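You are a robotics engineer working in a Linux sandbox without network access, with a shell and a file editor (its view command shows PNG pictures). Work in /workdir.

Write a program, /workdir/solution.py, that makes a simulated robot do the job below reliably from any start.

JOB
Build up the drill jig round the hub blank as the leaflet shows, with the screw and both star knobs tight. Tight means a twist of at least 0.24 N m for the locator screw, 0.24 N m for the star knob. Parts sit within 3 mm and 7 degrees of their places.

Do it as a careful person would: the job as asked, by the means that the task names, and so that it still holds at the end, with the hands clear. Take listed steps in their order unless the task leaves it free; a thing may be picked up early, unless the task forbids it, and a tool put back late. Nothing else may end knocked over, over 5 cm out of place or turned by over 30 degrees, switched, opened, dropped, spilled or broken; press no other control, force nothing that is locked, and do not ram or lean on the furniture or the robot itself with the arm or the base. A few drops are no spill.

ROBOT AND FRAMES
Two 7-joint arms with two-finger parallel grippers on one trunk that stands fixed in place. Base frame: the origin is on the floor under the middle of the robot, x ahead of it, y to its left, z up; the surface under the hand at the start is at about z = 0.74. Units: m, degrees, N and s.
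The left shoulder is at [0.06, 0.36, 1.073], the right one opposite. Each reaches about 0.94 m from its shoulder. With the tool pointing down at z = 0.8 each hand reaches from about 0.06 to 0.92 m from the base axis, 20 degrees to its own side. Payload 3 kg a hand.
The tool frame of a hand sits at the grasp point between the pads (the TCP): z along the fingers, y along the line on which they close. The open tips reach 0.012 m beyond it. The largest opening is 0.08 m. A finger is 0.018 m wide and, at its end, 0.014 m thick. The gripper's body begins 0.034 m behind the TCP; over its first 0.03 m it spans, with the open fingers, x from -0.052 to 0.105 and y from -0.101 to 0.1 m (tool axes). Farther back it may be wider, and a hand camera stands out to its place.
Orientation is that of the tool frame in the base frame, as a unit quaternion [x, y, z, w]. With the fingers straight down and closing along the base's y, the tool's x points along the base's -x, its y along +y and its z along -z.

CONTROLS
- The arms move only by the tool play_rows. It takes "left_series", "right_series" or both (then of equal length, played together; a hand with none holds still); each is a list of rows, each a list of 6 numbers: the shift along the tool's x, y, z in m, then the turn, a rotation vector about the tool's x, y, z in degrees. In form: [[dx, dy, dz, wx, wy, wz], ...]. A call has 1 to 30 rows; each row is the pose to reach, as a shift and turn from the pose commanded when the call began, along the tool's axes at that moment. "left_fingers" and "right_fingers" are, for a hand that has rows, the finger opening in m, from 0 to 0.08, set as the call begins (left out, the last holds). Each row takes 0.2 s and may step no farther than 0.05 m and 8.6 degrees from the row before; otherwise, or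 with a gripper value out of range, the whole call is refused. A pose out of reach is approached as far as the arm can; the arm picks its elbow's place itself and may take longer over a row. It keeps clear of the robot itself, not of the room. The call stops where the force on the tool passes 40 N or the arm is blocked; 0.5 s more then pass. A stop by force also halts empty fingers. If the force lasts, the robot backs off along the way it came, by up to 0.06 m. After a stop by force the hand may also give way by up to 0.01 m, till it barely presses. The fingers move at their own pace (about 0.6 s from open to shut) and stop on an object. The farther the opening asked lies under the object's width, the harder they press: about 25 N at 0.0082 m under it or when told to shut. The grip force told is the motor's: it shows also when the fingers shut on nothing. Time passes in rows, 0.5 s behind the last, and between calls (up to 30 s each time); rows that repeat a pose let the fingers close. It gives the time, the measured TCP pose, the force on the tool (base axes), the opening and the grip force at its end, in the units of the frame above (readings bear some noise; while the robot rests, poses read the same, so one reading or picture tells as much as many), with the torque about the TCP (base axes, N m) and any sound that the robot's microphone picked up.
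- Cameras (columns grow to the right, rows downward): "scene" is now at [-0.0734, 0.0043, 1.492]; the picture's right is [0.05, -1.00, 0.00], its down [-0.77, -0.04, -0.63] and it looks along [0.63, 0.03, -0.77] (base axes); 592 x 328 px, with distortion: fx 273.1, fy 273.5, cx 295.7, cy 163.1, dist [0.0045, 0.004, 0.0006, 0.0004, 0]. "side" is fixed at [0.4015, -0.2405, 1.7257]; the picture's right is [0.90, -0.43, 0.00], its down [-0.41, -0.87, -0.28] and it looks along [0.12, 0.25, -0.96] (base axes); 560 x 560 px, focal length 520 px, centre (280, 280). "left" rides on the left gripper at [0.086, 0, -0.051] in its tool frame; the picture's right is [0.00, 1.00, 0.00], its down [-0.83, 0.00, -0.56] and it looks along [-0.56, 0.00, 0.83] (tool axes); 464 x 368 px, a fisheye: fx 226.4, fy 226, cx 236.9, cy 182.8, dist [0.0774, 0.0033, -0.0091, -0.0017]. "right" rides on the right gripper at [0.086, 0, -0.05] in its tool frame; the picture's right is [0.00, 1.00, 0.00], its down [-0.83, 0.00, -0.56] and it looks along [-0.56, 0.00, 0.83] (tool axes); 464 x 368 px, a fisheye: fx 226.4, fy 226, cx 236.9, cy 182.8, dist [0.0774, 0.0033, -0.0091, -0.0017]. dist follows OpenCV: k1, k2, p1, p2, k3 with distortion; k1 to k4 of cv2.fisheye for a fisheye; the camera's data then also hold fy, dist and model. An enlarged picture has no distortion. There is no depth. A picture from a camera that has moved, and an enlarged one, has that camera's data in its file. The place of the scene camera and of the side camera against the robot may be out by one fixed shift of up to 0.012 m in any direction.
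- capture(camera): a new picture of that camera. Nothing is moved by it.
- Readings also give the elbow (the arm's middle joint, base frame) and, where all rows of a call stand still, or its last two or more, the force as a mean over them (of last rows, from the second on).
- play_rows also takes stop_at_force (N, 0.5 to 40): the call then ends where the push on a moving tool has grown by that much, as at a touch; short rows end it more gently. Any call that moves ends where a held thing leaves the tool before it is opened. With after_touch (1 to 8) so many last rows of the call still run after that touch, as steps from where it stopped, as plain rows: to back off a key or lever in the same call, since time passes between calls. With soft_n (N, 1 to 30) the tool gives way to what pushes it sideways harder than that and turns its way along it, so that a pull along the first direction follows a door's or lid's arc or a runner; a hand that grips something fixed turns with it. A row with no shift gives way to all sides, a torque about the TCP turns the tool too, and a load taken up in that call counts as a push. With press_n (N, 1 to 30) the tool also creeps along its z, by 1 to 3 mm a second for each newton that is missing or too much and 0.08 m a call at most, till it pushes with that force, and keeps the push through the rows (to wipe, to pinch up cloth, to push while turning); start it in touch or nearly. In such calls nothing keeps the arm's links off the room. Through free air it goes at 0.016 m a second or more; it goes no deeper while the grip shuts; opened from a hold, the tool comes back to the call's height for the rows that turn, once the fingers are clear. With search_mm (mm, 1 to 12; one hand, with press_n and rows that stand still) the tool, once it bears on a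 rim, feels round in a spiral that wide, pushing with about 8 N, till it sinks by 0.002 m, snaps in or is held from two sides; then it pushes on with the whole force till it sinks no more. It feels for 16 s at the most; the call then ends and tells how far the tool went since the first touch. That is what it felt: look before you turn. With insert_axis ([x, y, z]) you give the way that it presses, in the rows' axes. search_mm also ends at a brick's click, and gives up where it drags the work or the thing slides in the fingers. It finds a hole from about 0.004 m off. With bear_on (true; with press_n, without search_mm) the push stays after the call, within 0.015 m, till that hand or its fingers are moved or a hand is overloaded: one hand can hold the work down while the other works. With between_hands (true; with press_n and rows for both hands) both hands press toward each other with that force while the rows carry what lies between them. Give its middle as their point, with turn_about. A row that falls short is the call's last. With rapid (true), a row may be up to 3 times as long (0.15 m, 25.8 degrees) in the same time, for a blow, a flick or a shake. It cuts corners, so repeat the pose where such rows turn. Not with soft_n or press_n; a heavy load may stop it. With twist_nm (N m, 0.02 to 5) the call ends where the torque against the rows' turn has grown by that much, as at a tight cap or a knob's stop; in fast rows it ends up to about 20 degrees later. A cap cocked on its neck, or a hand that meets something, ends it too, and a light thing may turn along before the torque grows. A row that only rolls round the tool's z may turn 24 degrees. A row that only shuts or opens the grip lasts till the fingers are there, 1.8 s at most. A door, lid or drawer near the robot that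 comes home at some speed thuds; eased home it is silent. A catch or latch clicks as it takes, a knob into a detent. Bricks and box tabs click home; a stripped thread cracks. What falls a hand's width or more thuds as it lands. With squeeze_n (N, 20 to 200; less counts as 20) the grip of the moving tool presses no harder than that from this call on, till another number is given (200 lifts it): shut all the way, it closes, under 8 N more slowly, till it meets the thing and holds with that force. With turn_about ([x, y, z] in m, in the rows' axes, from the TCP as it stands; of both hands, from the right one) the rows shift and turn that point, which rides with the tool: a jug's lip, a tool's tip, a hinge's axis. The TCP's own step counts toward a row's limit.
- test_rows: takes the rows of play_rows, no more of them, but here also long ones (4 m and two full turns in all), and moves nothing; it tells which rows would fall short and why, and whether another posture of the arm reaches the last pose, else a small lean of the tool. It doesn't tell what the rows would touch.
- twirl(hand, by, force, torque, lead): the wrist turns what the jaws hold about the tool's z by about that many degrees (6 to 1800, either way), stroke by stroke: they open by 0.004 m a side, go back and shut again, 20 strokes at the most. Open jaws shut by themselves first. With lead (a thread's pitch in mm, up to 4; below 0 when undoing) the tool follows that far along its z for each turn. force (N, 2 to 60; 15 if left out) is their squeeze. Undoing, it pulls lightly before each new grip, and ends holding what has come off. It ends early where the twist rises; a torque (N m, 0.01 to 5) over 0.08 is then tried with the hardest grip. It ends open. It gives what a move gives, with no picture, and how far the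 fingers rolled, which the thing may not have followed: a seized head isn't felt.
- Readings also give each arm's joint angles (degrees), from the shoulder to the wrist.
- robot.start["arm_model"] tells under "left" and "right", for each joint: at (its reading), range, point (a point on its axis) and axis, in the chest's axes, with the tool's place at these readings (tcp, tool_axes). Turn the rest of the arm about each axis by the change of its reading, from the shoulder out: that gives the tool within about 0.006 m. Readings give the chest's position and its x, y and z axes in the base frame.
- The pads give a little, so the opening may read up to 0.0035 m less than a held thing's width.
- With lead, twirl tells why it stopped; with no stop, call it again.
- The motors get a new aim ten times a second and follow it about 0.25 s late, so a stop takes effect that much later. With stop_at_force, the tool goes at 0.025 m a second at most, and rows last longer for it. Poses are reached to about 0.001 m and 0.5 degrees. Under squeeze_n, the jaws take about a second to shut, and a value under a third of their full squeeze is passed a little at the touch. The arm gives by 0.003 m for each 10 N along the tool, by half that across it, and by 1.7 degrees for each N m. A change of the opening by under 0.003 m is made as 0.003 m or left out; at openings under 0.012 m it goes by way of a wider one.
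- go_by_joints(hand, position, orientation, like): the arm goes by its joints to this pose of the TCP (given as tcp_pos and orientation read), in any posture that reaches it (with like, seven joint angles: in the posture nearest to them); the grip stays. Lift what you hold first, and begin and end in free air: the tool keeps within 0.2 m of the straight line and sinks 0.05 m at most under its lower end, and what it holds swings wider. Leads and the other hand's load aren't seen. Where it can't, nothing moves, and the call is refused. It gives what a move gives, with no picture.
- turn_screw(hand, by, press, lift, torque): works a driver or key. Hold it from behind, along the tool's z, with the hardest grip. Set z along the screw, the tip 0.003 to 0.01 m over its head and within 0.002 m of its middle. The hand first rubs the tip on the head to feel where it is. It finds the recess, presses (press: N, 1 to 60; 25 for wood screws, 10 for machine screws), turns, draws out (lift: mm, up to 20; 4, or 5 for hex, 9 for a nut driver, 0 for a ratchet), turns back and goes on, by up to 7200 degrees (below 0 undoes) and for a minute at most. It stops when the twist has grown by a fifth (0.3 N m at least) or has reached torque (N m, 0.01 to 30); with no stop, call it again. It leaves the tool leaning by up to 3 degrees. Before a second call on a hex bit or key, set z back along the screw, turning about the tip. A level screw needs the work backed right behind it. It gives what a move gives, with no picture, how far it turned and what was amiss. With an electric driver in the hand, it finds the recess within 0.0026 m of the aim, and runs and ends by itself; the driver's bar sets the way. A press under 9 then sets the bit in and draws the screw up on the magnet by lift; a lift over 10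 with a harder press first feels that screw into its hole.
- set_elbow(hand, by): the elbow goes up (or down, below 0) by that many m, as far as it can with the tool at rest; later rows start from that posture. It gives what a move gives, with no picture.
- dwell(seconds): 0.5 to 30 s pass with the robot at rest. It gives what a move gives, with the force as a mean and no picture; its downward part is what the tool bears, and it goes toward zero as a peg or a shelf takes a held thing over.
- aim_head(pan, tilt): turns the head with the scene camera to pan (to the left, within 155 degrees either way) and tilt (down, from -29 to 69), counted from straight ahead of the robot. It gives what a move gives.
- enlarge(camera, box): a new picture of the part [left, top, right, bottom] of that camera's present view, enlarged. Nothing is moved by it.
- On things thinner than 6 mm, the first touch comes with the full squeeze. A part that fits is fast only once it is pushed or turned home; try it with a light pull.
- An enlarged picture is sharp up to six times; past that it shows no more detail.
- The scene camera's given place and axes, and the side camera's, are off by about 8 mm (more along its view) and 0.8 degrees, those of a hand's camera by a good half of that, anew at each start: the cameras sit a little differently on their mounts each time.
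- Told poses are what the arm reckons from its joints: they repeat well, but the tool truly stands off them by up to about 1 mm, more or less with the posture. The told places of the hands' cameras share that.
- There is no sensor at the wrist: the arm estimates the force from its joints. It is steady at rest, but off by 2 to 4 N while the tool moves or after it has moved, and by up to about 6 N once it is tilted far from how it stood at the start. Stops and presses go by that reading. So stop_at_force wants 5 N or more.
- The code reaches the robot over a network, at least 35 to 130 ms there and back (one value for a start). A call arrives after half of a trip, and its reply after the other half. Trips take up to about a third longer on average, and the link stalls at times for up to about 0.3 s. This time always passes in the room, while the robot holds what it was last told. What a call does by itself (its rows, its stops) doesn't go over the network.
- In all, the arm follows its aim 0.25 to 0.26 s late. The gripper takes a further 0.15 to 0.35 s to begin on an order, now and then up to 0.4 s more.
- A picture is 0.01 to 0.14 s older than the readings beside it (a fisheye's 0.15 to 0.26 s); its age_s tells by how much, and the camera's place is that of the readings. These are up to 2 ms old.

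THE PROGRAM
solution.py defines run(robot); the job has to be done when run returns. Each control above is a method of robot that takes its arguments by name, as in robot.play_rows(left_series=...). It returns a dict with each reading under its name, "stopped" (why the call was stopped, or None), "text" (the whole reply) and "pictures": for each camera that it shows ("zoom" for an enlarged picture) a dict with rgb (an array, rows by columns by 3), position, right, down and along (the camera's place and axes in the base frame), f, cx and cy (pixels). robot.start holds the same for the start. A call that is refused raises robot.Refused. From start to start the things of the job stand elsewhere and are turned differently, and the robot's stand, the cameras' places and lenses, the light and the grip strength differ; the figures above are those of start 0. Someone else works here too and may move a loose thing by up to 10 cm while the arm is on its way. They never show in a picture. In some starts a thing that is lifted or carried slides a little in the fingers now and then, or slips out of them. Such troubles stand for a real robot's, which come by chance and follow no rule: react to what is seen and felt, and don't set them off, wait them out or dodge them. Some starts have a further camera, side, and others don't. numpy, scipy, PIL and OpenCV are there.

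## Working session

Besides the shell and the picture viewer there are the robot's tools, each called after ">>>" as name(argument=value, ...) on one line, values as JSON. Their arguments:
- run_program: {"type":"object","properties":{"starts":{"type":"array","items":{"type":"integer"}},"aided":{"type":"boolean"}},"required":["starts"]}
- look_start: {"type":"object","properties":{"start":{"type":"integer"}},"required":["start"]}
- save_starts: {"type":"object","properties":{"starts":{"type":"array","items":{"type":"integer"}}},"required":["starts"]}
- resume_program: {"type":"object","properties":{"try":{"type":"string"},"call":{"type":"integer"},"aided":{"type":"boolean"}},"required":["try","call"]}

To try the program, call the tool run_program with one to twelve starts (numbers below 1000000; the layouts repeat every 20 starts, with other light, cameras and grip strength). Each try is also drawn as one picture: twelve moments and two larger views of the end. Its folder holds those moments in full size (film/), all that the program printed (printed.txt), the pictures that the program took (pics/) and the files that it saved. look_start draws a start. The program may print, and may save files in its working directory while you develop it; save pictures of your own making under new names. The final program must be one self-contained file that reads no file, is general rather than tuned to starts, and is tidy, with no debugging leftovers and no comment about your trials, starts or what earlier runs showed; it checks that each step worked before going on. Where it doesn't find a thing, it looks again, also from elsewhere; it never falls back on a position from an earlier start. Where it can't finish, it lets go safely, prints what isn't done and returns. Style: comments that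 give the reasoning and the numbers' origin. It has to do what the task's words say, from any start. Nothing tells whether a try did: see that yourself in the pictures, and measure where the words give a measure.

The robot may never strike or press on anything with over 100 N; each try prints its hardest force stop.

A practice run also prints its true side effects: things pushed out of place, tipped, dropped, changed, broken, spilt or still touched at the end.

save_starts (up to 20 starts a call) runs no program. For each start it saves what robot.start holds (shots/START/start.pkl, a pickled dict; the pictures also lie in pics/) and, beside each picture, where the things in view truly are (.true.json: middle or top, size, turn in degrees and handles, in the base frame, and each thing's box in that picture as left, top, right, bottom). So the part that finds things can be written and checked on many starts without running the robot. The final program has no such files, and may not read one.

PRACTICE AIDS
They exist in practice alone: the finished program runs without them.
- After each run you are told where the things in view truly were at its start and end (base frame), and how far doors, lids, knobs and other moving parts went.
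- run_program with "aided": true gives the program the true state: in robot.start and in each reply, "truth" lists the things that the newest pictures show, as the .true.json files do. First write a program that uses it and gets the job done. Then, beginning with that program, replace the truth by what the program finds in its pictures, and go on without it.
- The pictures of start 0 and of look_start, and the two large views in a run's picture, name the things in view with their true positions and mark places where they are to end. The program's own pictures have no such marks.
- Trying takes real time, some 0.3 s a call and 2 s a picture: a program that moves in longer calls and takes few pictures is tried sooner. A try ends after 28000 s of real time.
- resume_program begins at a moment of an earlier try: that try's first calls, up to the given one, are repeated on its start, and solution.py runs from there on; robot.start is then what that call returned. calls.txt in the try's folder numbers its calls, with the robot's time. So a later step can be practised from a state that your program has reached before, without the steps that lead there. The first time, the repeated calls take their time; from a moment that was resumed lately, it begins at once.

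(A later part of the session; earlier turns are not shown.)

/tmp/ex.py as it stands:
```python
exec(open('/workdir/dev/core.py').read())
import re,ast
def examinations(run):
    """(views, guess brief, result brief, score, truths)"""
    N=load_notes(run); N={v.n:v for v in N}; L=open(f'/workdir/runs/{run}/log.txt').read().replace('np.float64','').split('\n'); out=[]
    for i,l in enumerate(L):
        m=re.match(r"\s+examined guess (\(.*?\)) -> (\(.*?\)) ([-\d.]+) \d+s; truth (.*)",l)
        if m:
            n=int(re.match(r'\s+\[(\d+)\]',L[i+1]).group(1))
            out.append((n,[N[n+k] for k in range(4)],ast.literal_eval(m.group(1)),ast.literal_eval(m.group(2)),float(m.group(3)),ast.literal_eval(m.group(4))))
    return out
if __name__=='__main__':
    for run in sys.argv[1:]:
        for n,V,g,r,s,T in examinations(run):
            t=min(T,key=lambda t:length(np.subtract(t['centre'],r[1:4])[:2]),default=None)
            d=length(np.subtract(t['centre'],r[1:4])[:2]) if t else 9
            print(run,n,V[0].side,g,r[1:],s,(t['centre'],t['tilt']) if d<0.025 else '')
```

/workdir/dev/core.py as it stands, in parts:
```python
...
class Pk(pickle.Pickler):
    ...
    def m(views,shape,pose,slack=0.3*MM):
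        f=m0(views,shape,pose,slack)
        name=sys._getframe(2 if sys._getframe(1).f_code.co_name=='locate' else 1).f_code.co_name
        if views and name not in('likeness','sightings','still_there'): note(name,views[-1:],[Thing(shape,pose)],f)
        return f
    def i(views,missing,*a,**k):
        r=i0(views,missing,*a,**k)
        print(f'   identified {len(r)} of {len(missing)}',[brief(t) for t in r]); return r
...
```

```bash
cd /workdir; cat dev/gs.py; cat dev/core.py; cat dev/mk.sh; cat dev/main.py; cat dev/lg.sh; cat dev/exall.py
```

```text
# ranks of the true place among the guesses, on saved surveys
exec(open('/workdir/dev/ex.py').read())
from multiprocessing import Pool
import time
cv2.setNumThreads(1)
def one(f):
    run=f.split('/')[-2]; n=int(f[-7:-4]); job=load_job(f[:-3]+'job',None)
    if job.lost is None: return
    V=[unpack(d) for d in pickle.load(open(f,'rb'))]
    for v in V: v.blockers=job.done[1:]
    L=open(f'/workdir/runs/{run}/log.txt').read().replace('np.float64','')
    m=re.search(r"truth (\[.*\])",L[L.index(f'surveyed {n} '):]); T=ast.literal_eval(m.group(1)) if m else []
    t0=time.time(); shape=job.lost.shape
    gone=[brief(p) for p in job.loose if not still_there(V,p)]
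    job.loose=[p for p in job.loose if still_there(V,p)]
    job.loose+=identify(V,[s for s in job.missing() if s is not shape],job.done+job.loose,job.bench.bears)
    known=job.done+job.loose
    hints=itertools.chain(identify(V,[shape],known,job.bench.bears),guesses(V,shape,job.bench,known,job.lost.middle))
    out=[]
    for g in itertools.islice((g for g in hints if job.bench.credit(g,known)),7):
        t=min(T,key=lambda t:length(t['centre']-g.middle),default=None); d=length(t['centre']-g.middle) if t else 9
        sc=likeness(nearest_views(V,g.pose.out(shape.heart)[None]),g)
        out.append(f"{'*' if d<0.012 else ''}{sc:.2f}x{job.bench.credit(g,known):.1f}"+(f"(d{d/MM:.0f} {g.pose.tilt:.0f}/{t['tilt']})" if d<0.03 else f"{brief(g)[1:]}" if not T else ''))
        if d<0.012: break
    print(run[4:],n,shape.name,out,f'{time.time()-t0:.0f}s','gone',gone,'missing',[s.name for s in job.missing()],flush=True)
if __name__=='__main__':
    F=[f for r in sys.argv[1:] for f in sorted(glob.glob(f'/workdir/runs/{r}/survey*.pkl'))]
    with Pool(2,maxtasksperchild=1) as p: p.map(one,F,1)
import glob,pickle,sys
sys.path.insert(0,'/workdir/dev')
for _f in sorted(glob.glob('/workdir/src/*.py')): exec(compile(open(_f).read(),_f,'exec'))
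from mont import mont
np.set_printoptions(suppress=True,linewidth=200,precision=4)
def draw(view,items,scale=1):
    im=cv2.resize(view.rgb,None,fx=scale,fy=scale,interpolation=cv2.INTER_CUBIC).copy()
    for shape,pose in items:
        for u in view.outline(shape,pose)[1]:
            cv2.circle(im,tuple(np.round(((u+0.5)*scale-0.5)*16).astype(int)),16,(0,255,0) if getattr(shape,'paint','')!='steel' else (255,0,0),-1,cv2.LINE_AA,4)
    return im
def ortho(view,c,z,half,px):
    s=np.arange(-half,half,px); X,Y=np.meshgrid(-s,-s,indexing='ij')
    P=np.stack([c[0]+X,c[1]+Y,np.full_like(X,z)],-1)
    return sample(view.rgb,view.project(P))
def pack(v,tag=''):
    return dict(tag=tag,hue=v.hue,side=v.side,pic=dict(rgb=v.rgb,position=v.told.pos,right=v.told.axes[:,0],down=v.told.axes[:,1],along=v.told.axes[:,2],f=v.focal[0],fy=v.focal[1],cx=v.centre[0],cy=v.centre[1],dist=v.bend,model='fisheye' if v.bend is not None else None),tool=(v.tool.pos,v.tool.axes),opening=v.opening,mount=((v.told.inverse()@v.pose).pos,(v.told.inverse()@v.pose).axes))
def unpack(d,mount=None):
    v=View(d['pic'],d.get('side','left'),mount or Pose(*d['mount']),Pose(*d['tool']),d['opening'],d['hue'] if d.get('hue') is not None else bench_hue(d['pic']['rgb'])); v.tag=d['tag']; return v
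NOTES=[]
def note(tag,views,things,fit):
    """dev only: overlay pictures"""
    import os
    os.makedirs('ov',exist_ok=True)
    for v in views:
        n=len(NOTES); NOTES.append(pack(v,tag))
        NOTES[-1]['things']=[(t.shape.name,t.pose.pos,t.pose.axes) for t in things]
        NOTES[-1]['blockers']=[(t.shape.name,t.pose.pos,t.pose.axes) for t in v.blockers]
        pickle.dump(NOTES[-1],open(f'ov/{n:03d}.pkl','wb'))
        cv2.imwrite(f'ov/{n:03d}_{tag}.jpg',draw(v,things)[...,::-1])
        print(f'   [{n}] {tag} fit {fit:.2f}',[(t.pose.pos.round(4).tolist(),round(t.pose.yaw,1)) for t in things])
SHAPES={s.name:s for s in list(globals().values()) if isinstance(s,Shape)}
def layout_of(robot):
    T=pickle.load(open('/workdir/alltruth.pkl','rb'))
    now=np.array([t['centre'] for t in robot.start['truth']])
    return min(T,key=lambda k:np.linalg.norm(now[:,None]-np.array([t['centre'] for t in T[k]]),axis=2).min(1).sum()),T
def load_notes(run):
    out=[]
    for f in sorted(glob.glob(f'/workdir/runs/{run}/ov/*.pkl')):
        d=pickle.load(open(f,'rb')); v=unpack(d)
        v.things=[Thing(SHAPES[n],Pose(p,a)) for n,p,a in d['things']]
        v.blockers=[Thing(SHAPES[n],Pose(p,a)) for n,p,a in d['blockers']]
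        v.n=int(f[-7:-4]); out.append(v)
    return out
def bright(im,g=0.6): return (255*(im/255.)**g).astype(np.uint8)
class Timed:
    """dev only: real time per control, and the non-reading lines of replies"""
    def __init__(s,r): s.r=r; s.start=r.start; s.Refused=r.Refused; s.T={}; s.last=None; s.t=0
    def __getattr__(s,n):
        import time
        def f(**k):
            t=time.time(); rep=getattr(s.r,n)(**k); e=s.T.setdefault(n,[0,0]); e[0]+=1; e[1]+=time.time()-t
            if n in('twirl','turn_screw','set_elbow') or k.get('search_mm') or k.get('press_n') or (rep.get('stopped') and 'as much as was asked' not in rep['stopped']) or 'sound' in rep.get('text','') or 'short' in rep.get('text','') or 'reach' in rep.get('text',''):
                import re
                print('   >>',n,rep.get('t'),rep.get('stopped'),'|',' / '.join(l for l in rep['text'].split('\n') if not re.match(r'(left_|right_|chest|t:|head pan)',l))[:700])
            s.t=rep.get('t',s.t)
            if 'truth' in rep: s.last=rep['truth']
            return rep
        return f
def load_start(s):
    f=glob.glob(f'/workdir/runs/00[89]_start{100+s}/views.pkl')[0]
    return [unpack(d) for d in pickle.load(open(f,'rb'))]
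def load_cal(s):
    M=pickle.load(open('/workdir/dev/mounts.pkl','rb')); V=load_start(s)
    for v in V:
        side=v.tag.split()[0] if ' ' in v.tag else 'left'
        v.side=side; v.pose=v.told@Pose(*M[s,side][:2])
    return V,Pose(*M[s,'right'][2:])
def truth_things(s):
    T=pickle.load(open('/workdir/alltruth.pkl','rb'))
    return [Thing(SHAPES[t['name']],Pose([*t['centre'][:2],t['foot_top_z'][0]],spin(t['yaw']+(90 if t['name'] in('jig base','bush plate') else 0)))) for t in T[s%20]]
def found_things(s):
    return [Thing(SHAPES[n],Pose(p,a)) for n,p,a in pickle.load(open('/workdir/dev/found.pkl','rb'))[s]]
class Pk(pickle.Pickler):
    def persistent_id(s,o):
        if isinstance(o,type) and globals().get(o.__name__) is o and o.__module__==Pose.__module__: return ('c',o.__name__)
        if isinstance(o,Shape): return ('s',o.name)
        if isinstance(o,Timed): return ('r',)
def load_job(path,robot):
    class U(pickle.Unpickler):
        def persistent_load(s,p): return globals()[p[1]] if p[0]=='c' else SHAPES[p[1]] if p[0]=='s' else robot
    job=U(open(path,'rb')).load()
    if job.bench and not hasattr(job.bench,'own'): job.bench.own=np.ones(job.bench.area.shape,bool)
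    import os
    S=pickle.load(open(sorted(glob.glob(os.path.dirname(path).replace('/state','')+'/survey*.pkl') or glob.glob(os.environ.get('HUE','/workdir/runs/024_start810')+'/survey014.pkl'))[0],'rb'))
    for a in job.arms:
        if not hasattr(a,'hue'): a.hue=bench_hue([d for d in S if d['side']==a.side][0]['pic']['rgb'])
    for s in job.steps:
        if not hasattr(s,'handicaps'): s.handicaps=0
    job.rack.yaws,job.rack.handicaps=(0,180),(0,1000)
    if robot:
        for a in job.arms: a.read(robot.start)
    return job
def true_of(robot,shape): return [{k:v for k,v in t.items() if k in('centre','yaw','tilt')} for t in robot.last or [] if t['name']==shape.name]
def brief(t): return (t.shape.name[:9],*t.middle.round(3).tolist(),round(t.pose.tilt))
def dev_run(robot,body):
    """dev only: log to a file, overlay every match outside the surveys"""
    import time,traceback,os
    global match,identify,close_fit,still_there
    out=sys.stdout; sys.stdout=open('log.txt','w',buffering=1); t0=time.time()
    robot=Timed(robot); m0,i0,c0,s0=match,identify,close_fit,still_there
    def m(views,shape,pose,slack=0.3*MM):
        f=m0(views,shape,pose,slack)
        name=sys._getframe(2 if sys._getframe(1).f_code.co_name=='locate' else 1).f_code.co_name
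        if views and name not in('likeness','sightings','still_there'): note(name,views[-1:],[Thing(shape,pose)],f)
        return f
    def i(views,missing,*a,**k):
        r=i0(views,missing,*a,**k)
        print(f'   identified {len(r)} of {len(missing)}',[brief(t) for t in r]); return r
    def c(views,guess,floor):
        t=time.time(); score,part=c0(views,guess,floor)
        print('   examined guess',brief(guess),'->',brief(part),f'{score:.2f} {time.time()-t:.0f}s; truth',true_of(robot,part.shape))
        note('examine',views,[part],score); return score,part
    def st(views,part):
        r=s0(views,part)
        if not r: print('   gone',brief(part))
        return r
    match,identify,close_fit,still_there=m,i,c,st
    def trace(cls,name,before=None,after=None):
        f0=getattr(cls,name)
        def f(*a,**k):
            if before: before(*a,**k)
            r=f0(*a,**k)
            if after: after(r,*a,**k)
            return r
        f.__name__=name
        setattr(cls,name,f)
    r0=Arm.read
    def rd(a,rep):
        a.force=np.array(rep[a.side+'_force']); a.joints=np.array(rep[a.side+'_joint angles']).round(); return r0(a,rep)
    Arm.read=rd
    def at(job,action,*a):
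        n=sum(v[0] for v in robot.T.values()); print('==',action.__name__,*[x.shape.name for x in a if hasattr(x,'shape')],'call',n,'t',robot.t,*[x.joints for x in job.arms])
        os.makedirs('state',exist_ok=True); Pk(open(f'state/{n:03d}.pkl','wb')).dump(job)
    trace(Job,'attempt',at)
    trace(Job,'survey',None,lambda r,j:(pickle.dump([pack(v,'survey') for v in r],open(f'survey{len(NOTES):03d}.pkl','wb')),Pk(open(f'survey{len(NOTES):03d}.job','wb')).dump(j),print('   surveyed',len(NOTES),'lost',j.lost and brief(j.lost),'real',round(time.time()-t0))))
    trace(Job,'close_in',lambda j,arm,part,grip,**k:print(f'   take {arm.side} {brief(part)} hand {arm.coordinates(part.pose@grip.tool)[3:].round()} tool {(grip.tool.pos/MM).round(1)} holdtilt {grip.tool.tilt:.0f} width {grip.width/MM:.1f} handicap {grip.handicap:.1f}'))
    trace(Job,'set_down',lambda j,arm:print('   set down',arm.held.shape.name),lambda r,j,arm:print('   set down at',brief(j.loose[-1])))
    trace(Job,'hand_over',lambda j,arm:print('   hand over',arm.held.shape.name),lambda r,j,arm:print('   handed over',[a.joints for a in j.arms]))
    trace(Job,'calibrate',None,lambda r,j,arm:print('   calibrated',arm.side,r))
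    trace(Job,'lower',None,lambda r,j,arm,goal,e:print('   down',(arm.pose.pos-goal.pos)/MM,arm.force))
    trace(Job,'screw_down',None,lambda r,j,arm,s,goal:print('   turned to',(arm.pose.pos-goal.pos)/MM))
    trace(Job,'seated',None,lambda r,j,arm,s,reach:print('   seated',r,((Pose(NOTES[-2]['things'][0][1]).pos-s.pose.pos)/MM).round(1)))
    trace(Arm,'search',lambda a:print('   search from',a.pose.pos))
    trace(Arm,'seize',None,lambda r,a,p,w:print('   seized',a.held.pose.pos/MM,round(a.held.pose.tilt,1),a.opening))
    trace(Arm,'see_held',None,lambda r,a:print('   held',a.held.pose.pos/MM,round(a.held.pose.tilt,1),a.opening))
    try: body(robot)
    except Exception: traceback.print_exc(file=sys.stdout)
    print('real',time.time()-t0,robot.T)
    sys.stdout=out
    print(''.join(l for l in open('log.txt') if l.startswith(('Setback','Traceback','Not done','The jig')))[:1200])
# snapshot the sources into one dev file, so later edits do not disturb queued runs
cd /workdir; (cat src/*.py; grep -v "^for _f in sorted" dev/core.py; cat ${1:-dev/main.py}) > solution.py; python3 -c "exec(open('/workdir/solution.py').read())"
_run=run
def run(robot):
    dev_run(robot,_run)
# short log: sh dev/lg.sh run
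grep -vE "see_held|see_host|calibrat|set_elbow|seated fit|   held |find_jig fit" /workdir/runs/$1/log.txt | sed 's/np.float64//g; s/examine fit.*/EX/' | grep -v " EX$" | cut -c1-${2:-230}
exec(open('/workdir/dev/ex.py').read().split("if __name__")[0])
from multiprocessing import Pool
import time
cv2.setNumThreads(1)
def one(run):
    out=[]
    for n,V,g,r,s,T in examinations(run):
        if s<0.1: continue
        shape=V[0].things[0].shape
        t=min(T,key=lambda t:length(np.subtract(t['centre'],r[1:4])[:2]),default=None)
        real=t and length(np.subtract(t['centre'],r[1:4])[:2])<0.012 or shape is KEY
        if ONLY and not real or NAME not in shape.name: continue
        axes=np.eye(3) if g[4]<1 else V[0].things[0].pose.axes
        guess=Thing(shape,Pose(np.array(g[1:4])-axes@UP*shape.height/2,axes))
        if shape is KEY or shape is PLATE: guess=V[0].things[0]
        guess.pose=guess.pose.raised(max(0.738-guess.skin()[:,2].min(),0))
        t0=time.time(); score,part=close_fit(V,guess,0.7395)
        print(run,n,V[0].side,shape.name,'old',r[4],s,'new',brief(part)[1:],round(score,2),'TRUE' if real else '',(t['centre'],t['tilt']) if real and t else '',round(time.time()-t0),flush=True)
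ONLY="only" in sys.argv; import os; NAME=os.environ.get("NAME","")
if __name__=='__main__':
    with Pool(2) as p: p.map(one,[a for a in sys.argv[1:] if a!='only'],1)
```

```bash
cd /workdir; sh dev/lg.sh runs/024_start810 200 | tail -120; ls runs/024_start810
```

```text
calls.txt
film
film.png
log.txt
ov
pics
printed.txt
solution.py
state
survey014.job
survey014.pkl
survey017.job
survey017.pkl
survey045.job
survey045.pkl
survey073.job
survey073.pkl
survey101.job
survey101.pkl
survey129.job
survey129.pkl
survey157.job
survey157.pkl
survey185.job
survey185.pklgrep: /workdir/runs/runs/024_start810/log.txt: No such file or directory
```

```bash
cd /workdir; sh dev/lg.sh 024_start810 220 | tail -100; cat runs/024_start810/printed.txt | tail -20; cat dev/ex.py
```

```text
{'hex key': [0.26, None], 'centre locator': [0.26, None], 'locator screw': [0.57, None], 'rest button': [0.2, None, None, None], 'hub blank': [None], 'spacer sleeve': [None, None], 'bush plate': [0.2, None], 'star knob':
== find_jig call 0 t 0 [  6. -24.   8. 147.   4.  57.  12.] [ 10.  -4.   5. 128.   0.  55.  14.]
== find_parts call 29 t 54.4 [ -0.   7.  28. 129.  -5.  45.   1.] [-20. -41.  -5. 159.  -4.  62. -22.]
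   surveyed 14 lost None real 110
   identified 16 of 16 [('bush plat', 0.341, 0.346, 0.759, 0), ('hub blank', 0.552, 0.307, 0.754, 0), ('hex key', 0.342, -0.113, 0.797, 0), ('rest butt', 0.399, 0.164, 0.75, 0), ('rest butt', 0.443, 0.051, 0.75, 0), ('st
== make_room call 55 t 84.8 [ -1. -44. -23. 158. -18.  64. -11.] [ 10. -42.  23. 168.  19.  53.  15.]
== fit centre locator call 55 t 84.8 [ -1. -44. -23. 158. -18.  64. -11.] [ 10. -42.  23. 168.  19.  53.  15.]
   take right ('centre lo', 0.293, 0.18, 0.752, 0) hand [  0.   0.   0. 130.] tool [ 0.  0. 24.] holdtilt 180 width 24.0 handicap 0.0
   [14] close_in fit 0.59 [([0.2926, 0.1812, 0.7387], (-0.0))]
   [15] close_in fit 0.52 [([0.2924, 0.1816, 0.7387], (-0.0))]
   [16] close_in fit 0.68 [([0.2929, 0.1808, 0.7404], (-0.0))]
   seized [-0.906   0.     24.1599] 179.9 0.0234
   INJECTED drop of centre locator at [0.3939 0.1508 0.7984] row 3 of 15
   truth [{'name': 'centre locator', 'centre': [0.362, 0.21, 0.752], 'size': [0.024, 0.024, 0.027], 'yaw': -82.0, 'tilt': 90, 'foot_top_z': [0.739, 0.765]}]
Setback: injected drop of the centre locator.
   surveyed 17 lost ('centre lo', 0.394, 0.152, 0.849, 0) real 244
   gone ('rest butt', 0.399, 0.164, 0.75, 0)
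   identified 0 of 1 []
   examined guess ('centre lo', 0.716, 0.113, 0.757, 134) -> ('centre lo', 0.713, 0.13, 0.767, 110) 0.28 9s; truth [{'centre': [0.362, 0.21, 0.752], 'yaw': -82.0, 'tilt': 90}]
   examined guess ('centre lo', 0.696, -0.375, 0.757, 136) -> ('centre lo', 0.694, -0.374, 0.761, 117) 0.17 8s; truth [{'centre': [0.362, 0.21, 0.752], 'yaw': -82.0, 'tilt': 90}]
   examined guess ('centre lo', 0.72, 0.093, 0.756, 46) -> ('centre lo', 0.72, 0.108, 0.76, 110) 0.27 7s; truth [{'centre': [0.362, 0.21, 0.752], 'yaw': -82.0, 'tilt': 90}]
   examined guess ('centre lo', 0.734, -0.014, 0.759, 47) -> ('centre lo', 0.735, -0.013, 0.764, 104) 0.23 7s; truth [{'centre': [0.362, 0.21, 0.752], 'yaw': -82.0, 'tilt': 90}]
   examined guess ('centre lo', 0.449, 0.333, 0.767, 91) -> ('centre lo', 0.447, 0.33, 0.764, 66) 0.30 7s; truth [{'centre': [0.362, 0.21, 0.752], 'yaw': -82.0, 'tilt': 90}]
   examined guess ('centre lo', 0.531, 0.112, 0.772, 167) -> ('centre lo', 0.536, 0.114, 0.765, 156) 0.24 7s; truth [{'centre': [0.362, 0.21, 0.752], 'yaw': -82.0, 'tilt': 90}]
   examined guess ('centre lo', 0.645, -0.345, 0.786, 52) -> ('centre lo', 0.648, -0.338, 0.782, 73) 0.12 6s; truth [{'centre': [0.362, 0.21, 0.752], 'yaw': -82.0, 'tilt': 90}]
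   identified 1 of 1 [('rest butt', 0.442, 0.173, 0.75, 0)]
Setback: the centre locator is not found.
   surveyed 45 lost ('centre lo', 0.394, 0.152, 0.849, 0) real 693
   identified 0 of 1 []
   examined guess ('centre lo', 0.7, -0.374, 0.755, 143) -> ('centre lo', 0.701, -0.386, 0.759, 104) 0.15 8s; truth [{'centre': [0.362, 0.21, 0.752], 'yaw': -82.0, 'tilt': 90}]
   examined guess ('centre lo', 0.716, 0.116, 0.759, 140) -> ('centre lo', 0.711, 0.131, 0.769, 110) 0.29 9s; truth [{'centre': [0.362, 0.21, 0.752], 'yaw': -82.0, 'tilt': 90}]
   examined guess ('centre lo', 0.724, 0.102, 0.755, 131) -> ('centre lo', 0.726, 0.092, 0.756, 71) 0.25 8s; truth [{'centre': [0.362, 0.21, 0.752], 'yaw': -82.0, 'tilt': 90}]
   examined guess ('centre lo', 0.543, 0.107, 0.752, 122) -> ('centre lo', 0.538, 0.114, 0.757, 42) 0.27 8s; truth [{'centre': [0.362, 0.21, 0.752], 'yaw': -82.0, 'tilt': 90}]
   examined guess ('centre lo', 0.749, 0.287, 0.754, 93) -> ('centre lo', 0.759, 0.286, 0.766, 88) 0.13 8s; truth [{'centre': [0.362, 0.21, 0.752], 'yaw': -82.0, 'tilt': 90}]
   examined guess ('centre lo', 0.533, 0.11, 0.77, 174) -> ('centre lo', 0.532, 0.108, 0.767, 154) 0.25 8s; truth [{'centre': [0.362, 0.21, 0.752], 'yaw': -82.0, 'tilt': 90}]
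   examined guess ('centre lo', 0.495, 0.031, 0.753, 68) -> ('centre lo', 0.49, 0.032, 0.754, 101) 0.29 7s; truth [{'centre': [0.362, 0.21, 0.752], 'yaw': -82.0, 'tilt': 90}]
   identified 0 of 0 []
Setback: the centre locator is not found.
   surveyed 73 lost ('centre lo', 0.394, 0.152, 0.849, 0) real 1056
   identified 0 of 1 []
   examined guess ('centre lo', 0.719, 0.115, 0.754, 129) -> ('centre lo', 0.717, 0.111, 0.764, 116) 0.23 8s; truth [{'centre': [0.362, 0.21, 0.752], 'yaw': -82.0, 'tilt': 90}]
   examined guess ('centre lo', 0.715, 0.125, 0.759, 134) -> ('centre lo', 0.723, 0.125, 0.756, 64) 0.29 7s; truth [{'centre': [0.362, 0.21, 0.752], 'yaw': -82.0, 'tilt': 90}]
   examined guess ('centre lo', 0.533, 0.112, 0.772, 169) -> ('centre lo', 0.535, 0.114, 0.765, 154) 0.20 7s; truth [{'centre': [0.362, 0.21, 0.752], 'yaw': -82.0, 'tilt': 90}]
   examined guess ('centre lo', 0.661, 0.077, 0.802, 134) -> ('centre lo', 0.675, 0.085, 0.801, 67) 0.07 7s; truth [{'centre': [0.362, 0.21, 0.752], 'yaw': -82.0, 'tilt': 90}]
   examined guess ('centre lo', 0.447, 0.334, 0.771, 90) -> ('centre lo', 0.447, 0.33, 0.764, 66) 0.30 7s; truth [{'centre': [0.362, 0.21, 0.752], 'yaw': -82.0, 'tilt': 90}]
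   examined guess ('centre lo', 0.545, 0.106, 0.751, 114) -> ('centre lo', 0.536, 0.114, 0.757, 47) 0.24 8s; truth [{'centre': [0.362, 0.21, 0.752], 'yaw': -82.0, 'tilt': 90}]
   examined guess ('centre lo', 0.492, 0.034, 0.768, 83) -> ('centre lo', 0.489, 0.033, 0.758, 78) 0.26 10s; truth [{'centre': [0.362, 0.21, 0.752], 'yaw': -82.0, 'tilt': 90}]
   identified 0 of 0 []
Setback: the centre locator is not found.
   surveyed 101 lost ('centre lo', 0.394, 0.152, 0.849, 0) real 1408
   identified 0 of 1 []
   examined guess ('centre lo', 0.72, 0.113, 0.753, 134) -> ('centre lo', 0.718, 0.104, 0.761, 64) 0.24 8s; truth [{'centre': [0.362, 0.21, 0.752], 'yaw': -82.0, 'tilt': 90}]
   examined guess ('centre lo', 0.719, 0.123, 0.756, 134) -> ('centre lo', 0.719, 0.128, 0.762, 109) 0.22 9s; truth [{'centre': [0.362, 0.21, 0.752], 'yaw': -82.0, 'tilt': 90}]
   examined guess ('centre lo', 0.699, -0.371, 0.757, 146) -> ('centre lo', 0.7, -0.385, 0.761, 104) 0.16 9s; truth [{'centre': [0.362, 0.21, 0.752], 'yaw': -82.0, 'tilt': 90}]
   examined guess ('centre lo', 0.697, -0.371, 0.758, 146) -> ('centre lo', 0.701, -0.374, 0.765, 73) 0.16 11s; truth [{'centre': [0.362, 0.21, 0.752], 'yaw': -82.0, 'tilt': 90}]
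   examined guess ('centre lo', 0.721, 0.089, 0.754, 45) -> ('centre lo', 0.728, 0.084, 0.755, 71) 0.27 10s; truth [{'centre': [0.362, 0.21, 0.752], 'yaw': -82.0, 'tilt': 90}]
   examined guess ('centre lo', 0.448, 0.333, 0.768, 96) -> ('centre lo', 0.447, 0.331, 0.764, 66) 0.30 11s; truth [{'centre': [0.362, 0.21, 0.752], 'yaw': -82.0, 'tilt': 90}]
   examined guess ('centre lo', 0.681, 0.508, 0.765, 128) -> ('centre lo', 0.676, 0.507, 0.772, 73) 0.01 10s; truth [{'centre': [0.362, 0.21, 0.752], 'yaw': -82.0, 'tilt': 90}]
   identified 0 of 0 []
Setback: the centre locator is not found.
   surveyed 129 lost ('centre lo', 0.394, 0.152, 0.849, 0) real 1871
   identified 0 of 1 []
   examined guess ('centre lo', 0.534, 0.11, 0.769, 179) -> ('centre lo', 0.532, 0.108, 0.767, 154) 0.24 11s; truth [{'centre': [0.362, 0.21, 0.752], 'yaw': -82.0, 'tilt': 90}]
   examined guess ('centre lo', 0.72, 0.119, 0.754, 127) -> ('centre lo', 0.719, 0.128, 0.762, 108) 0.22 11s; truth [{'centre': [0.362, 0.21, 0.752], 'yaw': -82.0, 'tilt': 90}]
   examined guess ('centre lo', 0.697, -0.372, 0.757, 142) -> ('centre lo', 0.695, -0.371, 0.762, 117) 0.17 11s; truth [{'centre': [0.362, 0.21, 0.752], 'yaw': -82.0, 'tilt': 90}]
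   examined guess ('centre lo', 0.722, 0.099, 0.755, 130) -> ('centre lo', 0.726, 0.09, 0.757, 70) 0.29 10s; truth [{'centre': [0.362, 0.21, 0.752], 'yaw': -82.0, 'tilt': 90}]
   examined guess ('centre lo', 0.738, 0.485, 0.759, 122) -> ('centre lo', 0.749, 0.49, 0.765, 106) 0.00 11s; truth [{'centre': [0.362, 0.21, 0.752], 'yaw': -82.0, 'tilt': 90}]
   examined guess ('centre lo', 0.543, 0.104, 0.753, 116) -> ('centre lo', 0.538, 0.114, 0.758, 52) 0.26 11s; truth [{'centre': [0.362, 0.21, 0.752], 'yaw': -82.0, 'tilt': 90}]
   examined guess ('centre lo', 0.787, 0.485, 0.759, 121) -> ('centre lo', 0.792, 0.481, 0.752, 88) 0.00 11s; truth [{'centre': [0.362, 0.21, 0.752], 'yaw': -82.0, 'tilt': 90}]
   identified 0 of 0 []
Setback: the centre locator is not found.
   surveyed 157 lost ('centre lo', 0.394, 0.152, 0.849, 0) real 2305
   identified 0 of 1 []
   examined guess ('centre lo', 0.717, 0.113, 0.756, 46) -> ('centre lo', 0.719, 0.107, 0.761, 70) 0.25 14s; truth [{'centre': [0.362, 0.21, 0.752], 'yaw': -82.0, 'tilt': 90}]
   examined guess ('centre lo', 0.751, 0.476, 0.761, 31) -> ('centre lo', 0.743, 0.463, 0.762, 104) 0.04 11s; truth [{'centre': [0.362, 0.21, 0.752], 'yaw': -82.0, 'tilt': 90}]
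   examined guess ('centre lo', 0.723, 0.098, 0.754, 133) -> ('centre lo', 0.719, 0.11, 0.763, 70) 0.24 11s; truth [{'centre': [0.362, 0.21, 0.752], 'yaw': -82.0, 'tilt': 90}]
   examined guess ('centre lo', 0.802, 0.448, 0.766, 82) -> ('centre lo', 0.811, 0.444, 0.773, 77) 0.00 11s; truth [{'centre': [0.362, 0.21, 0.752], 'yaw': -82.0, 'tilt': 90}]
   examined guess ('centre lo', 0.448, 0.333, 0.768, 88) -> ('centre lo', 0.447, 0.331, 0.765, 66) 0.29 11s; truth [{'centre': [0.362, 0.21, 0.752], 'yaw': -82.0, 'tilt': 90}]
   examined guess ('centre lo', 0.552, 0.033, 0.77, 86) -> ('centre lo', 0.561, 0.036, 0.761, 117) 0.20 9s; truth [{'centre': [0.362, 0.21, 0.752], 'yaw': -82.0, 'tilt': 90}]
   examined guess ('centre lo', 0.531, 0.112, 0.772, 167) -> ('centre lo', 0.536, 0.114, 0.765, 154) 0.25 8s; truth [{'centre': [0.362, 0.21, 0.752], 'yaw': -82.0, 'tilt': 90}]
   identified 0 of 0 []
Setback: the centre locator is not found.
   surveyed 185 lost ('centre lo', 0.394, 0.152, 0.849, 0) real 2770
   identified 0 of 1 []
   examined guess ('centre lo', 0.72, 0.113, 0.753, 131) -> ('centre lo', 0.72, 0.111, 0.761, 160) 0.16 12s; truth [{'centre': [0.362, 0.21, 0.752], 'yaw': -82.0, 'tilt': 90}]
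   examined guess ('centre lo', 0.698, -0.372, 0.756, 144) -> ('centre lo', 0.694, -0.374, 0.761, 117) 0.17 11s; truth [{'centre': [0.362, 0.21, 0.752], 'yaw': -82.0, 'tilt': 90}]
   examined guess ('centre lo', 0.696, -0.369, 0.759, 144) -> ('centre lo', 0.694, -0.372, 0.763, 117) 0.17 12s; truth [{'centre': [0.362, 0.21, 0.752], 'yaw': -82.0, 'tilt': 90}]
   examined guess ('centre lo', 0.763, 0.458, 0.763, 29) -> ('centre lo', 0.755, 0.452, 0.769, 71) 0.05 13s; truth [{'centre': [0.362, 0.21, 0.752], 'yaw': -82.0, 'tilt': 90}]
   examined guess ('centre lo', 0.719, 0.089, 0.756, 48) -> ('centre lo', 0.72, 0.108, 0.758, 110) 0.27 13s; truth [{'centre': [0.362, 0.21, 0.752], 'yaw': -82.0, 'tilt': 90}]
   examined guess ('centre lo', 0.719, 0.127, 0.757, 132) -> ('centre lo', 0.722, 0.125, 0.756, 64) 0.29 11s; truth [{'centre': [0.362, 0.21, 0.752], 'yaw': -82.0, 'tilt': 90}]
   examined guess ('centre lo', 0.808, 0.44, 0.757, 74) -> ('centre lo', 0.799, 0.44, 0.758, 73) 0.00 8s; truth [{'centre': [0.362, 0.21, 0.752], 'yaw': -82.0, 'tilt': 90}]
   identified 0 of 0 []
Setback: the centre locator is not found.
== leave call 715 t 1748.5 [ -27.   55.   34.   50.  -27.   82. -111.] [-20. -41.  -5. 159.  -4.  61. -22.]
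== leave call 717 t 1753.5 [-42. -42.  15. 159.  11.  63. -36.] [-20. -41.  -5. 159.  -4.  61. -22.]
Not done: fit the centre locator; fit the locator screw; tighten the locator screw; put the key back; fit the rest button; fit the rest button; fit the rest button; fit the hub blank; fit the spacer sleeve; fit the space
Setback: injected drop of the centre locator.
Setback: the centre locator is not found.
Setback: the centre locator is not found.
Setback: the centre locator is not found.
Setback: the centre locator is not found.
Setback: the centre locator is not found.
Setback: the centre locator is not found.
Setback: the centre locator is not found.
Not done: fit the centre locator; fit the locator screw; tighten the locator screw; put the key back; fit the rest button; fit the rest button; fit the rest button; fit the hub blank; fit the spacer sleeve; fit the spacer sleeve; fit the bush plate; fit the star knob; fit the star knob; fit the large drill bush; fit the large drill bush; fit the small drill bush; fit the small drill bush.

exec(open('/workdir/dev/core.py').read())
import re,ast
HUES={}
def load_note(run,n):
    d=pickle.load(open(f'/workdir/runs/{run}/ov/{n:03d}.pkl','rb')); v=unpack(d)
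    if run not in HUES:
        S=pickle.load(open(sorted(glob.glob(f'/workdir/runs/{run}/survey*.pkl'))[0],'rb')); HUES[run]={x['side']:bench_hue(x['pic']['rgb']) for x in S}
    v.hue=HUES[run][v.side]
    v.things=[Thing(SHAPES[n],Pose(p,a)) for n,p,a in d['things']]
    v.blockers=[Thing(SHAPES[n],Pose(p,a)) for n,p,a in d['blockers']]
    return v
def examinations(run):
    """(n, views, guess brief, result brief, score, truths)"""
    L=open(f'/workdir/runs/{run}/log.txt').read().replace('np.float64','').split('\n')
    for i,l in enumerate(L):
        m=re.match(r"\s+examined guess (\(.*?\)) -> (\(.*?\)) ([-\d.]+) \d+s; truth (.*)",l)
        if m:
            n=int(re.match(r'\s+\[(\d+)\]',L[i+1]).group(1))
            yield (n,[load_note(run,n+k) for k in range(4)],ast.literal_eval(m.group(1)),ast.literal_eval(m.group(2)),float(m.group(3)),ast.literal_eval(m.group(4)))
```

View /workdir/runs/024_start810/film.png

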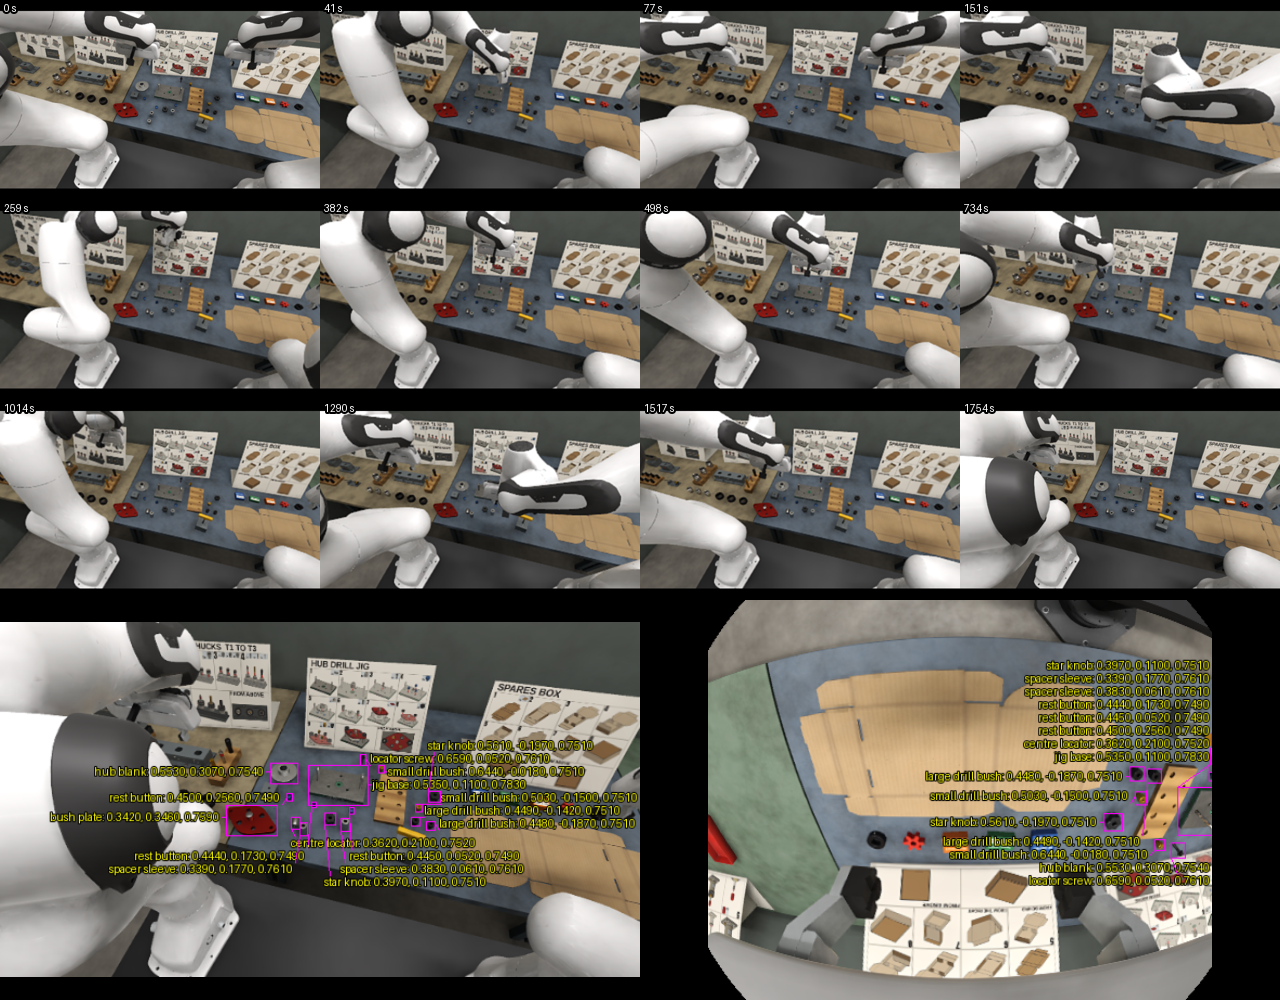

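```bash
cd /workdir; ls runs/024_start810/film; python3 - <<'E'
import cv2,glob,numpy as np
F=sorted(glob.glob('/workdir/runs/024_start810/film/*'))
ims=[cv2.imread(f) for f in F]
print([i.shape for i in ims])
C=[cv2.resize(i[0:i.shape[0]*55//100,0:i.shape[1]*55//100],(400,240)) for i in ims[:12]]
cv2.imwrite('/tmp/m.png',np.vstack([np.hstack(C[k:k+3]) for k in range(0,12,3)]))
E
grep -n "stopp\|sound" runs/024_start810/log.txt | head -20; head -3 runs/024_start810/calls.txt; grep -c . runs/024_start810/calls.txt
```

```text
00_0s.png
01_41s.png
02_77s.png
03_151s.png
04_259s.png
05_382s.png
06_498s.png
07_734s.png
08_1014s.png
09_1290s.png
10_1517s.png
11_1754s.png
[(400, 640, 3), (400, 640, 3), (400, 640, 3), (400, 640, 3), (400, 640, 3), (400, 640, 3), (400, 640, 3), (400, 640, 3), (400, 640, 3), (400, 640, 3), (400, 640, 3), (400, 640, 3)]
1 2.6 s play_rows
2 5.0 s play_rows
3 5.1 s enlarge
717
```

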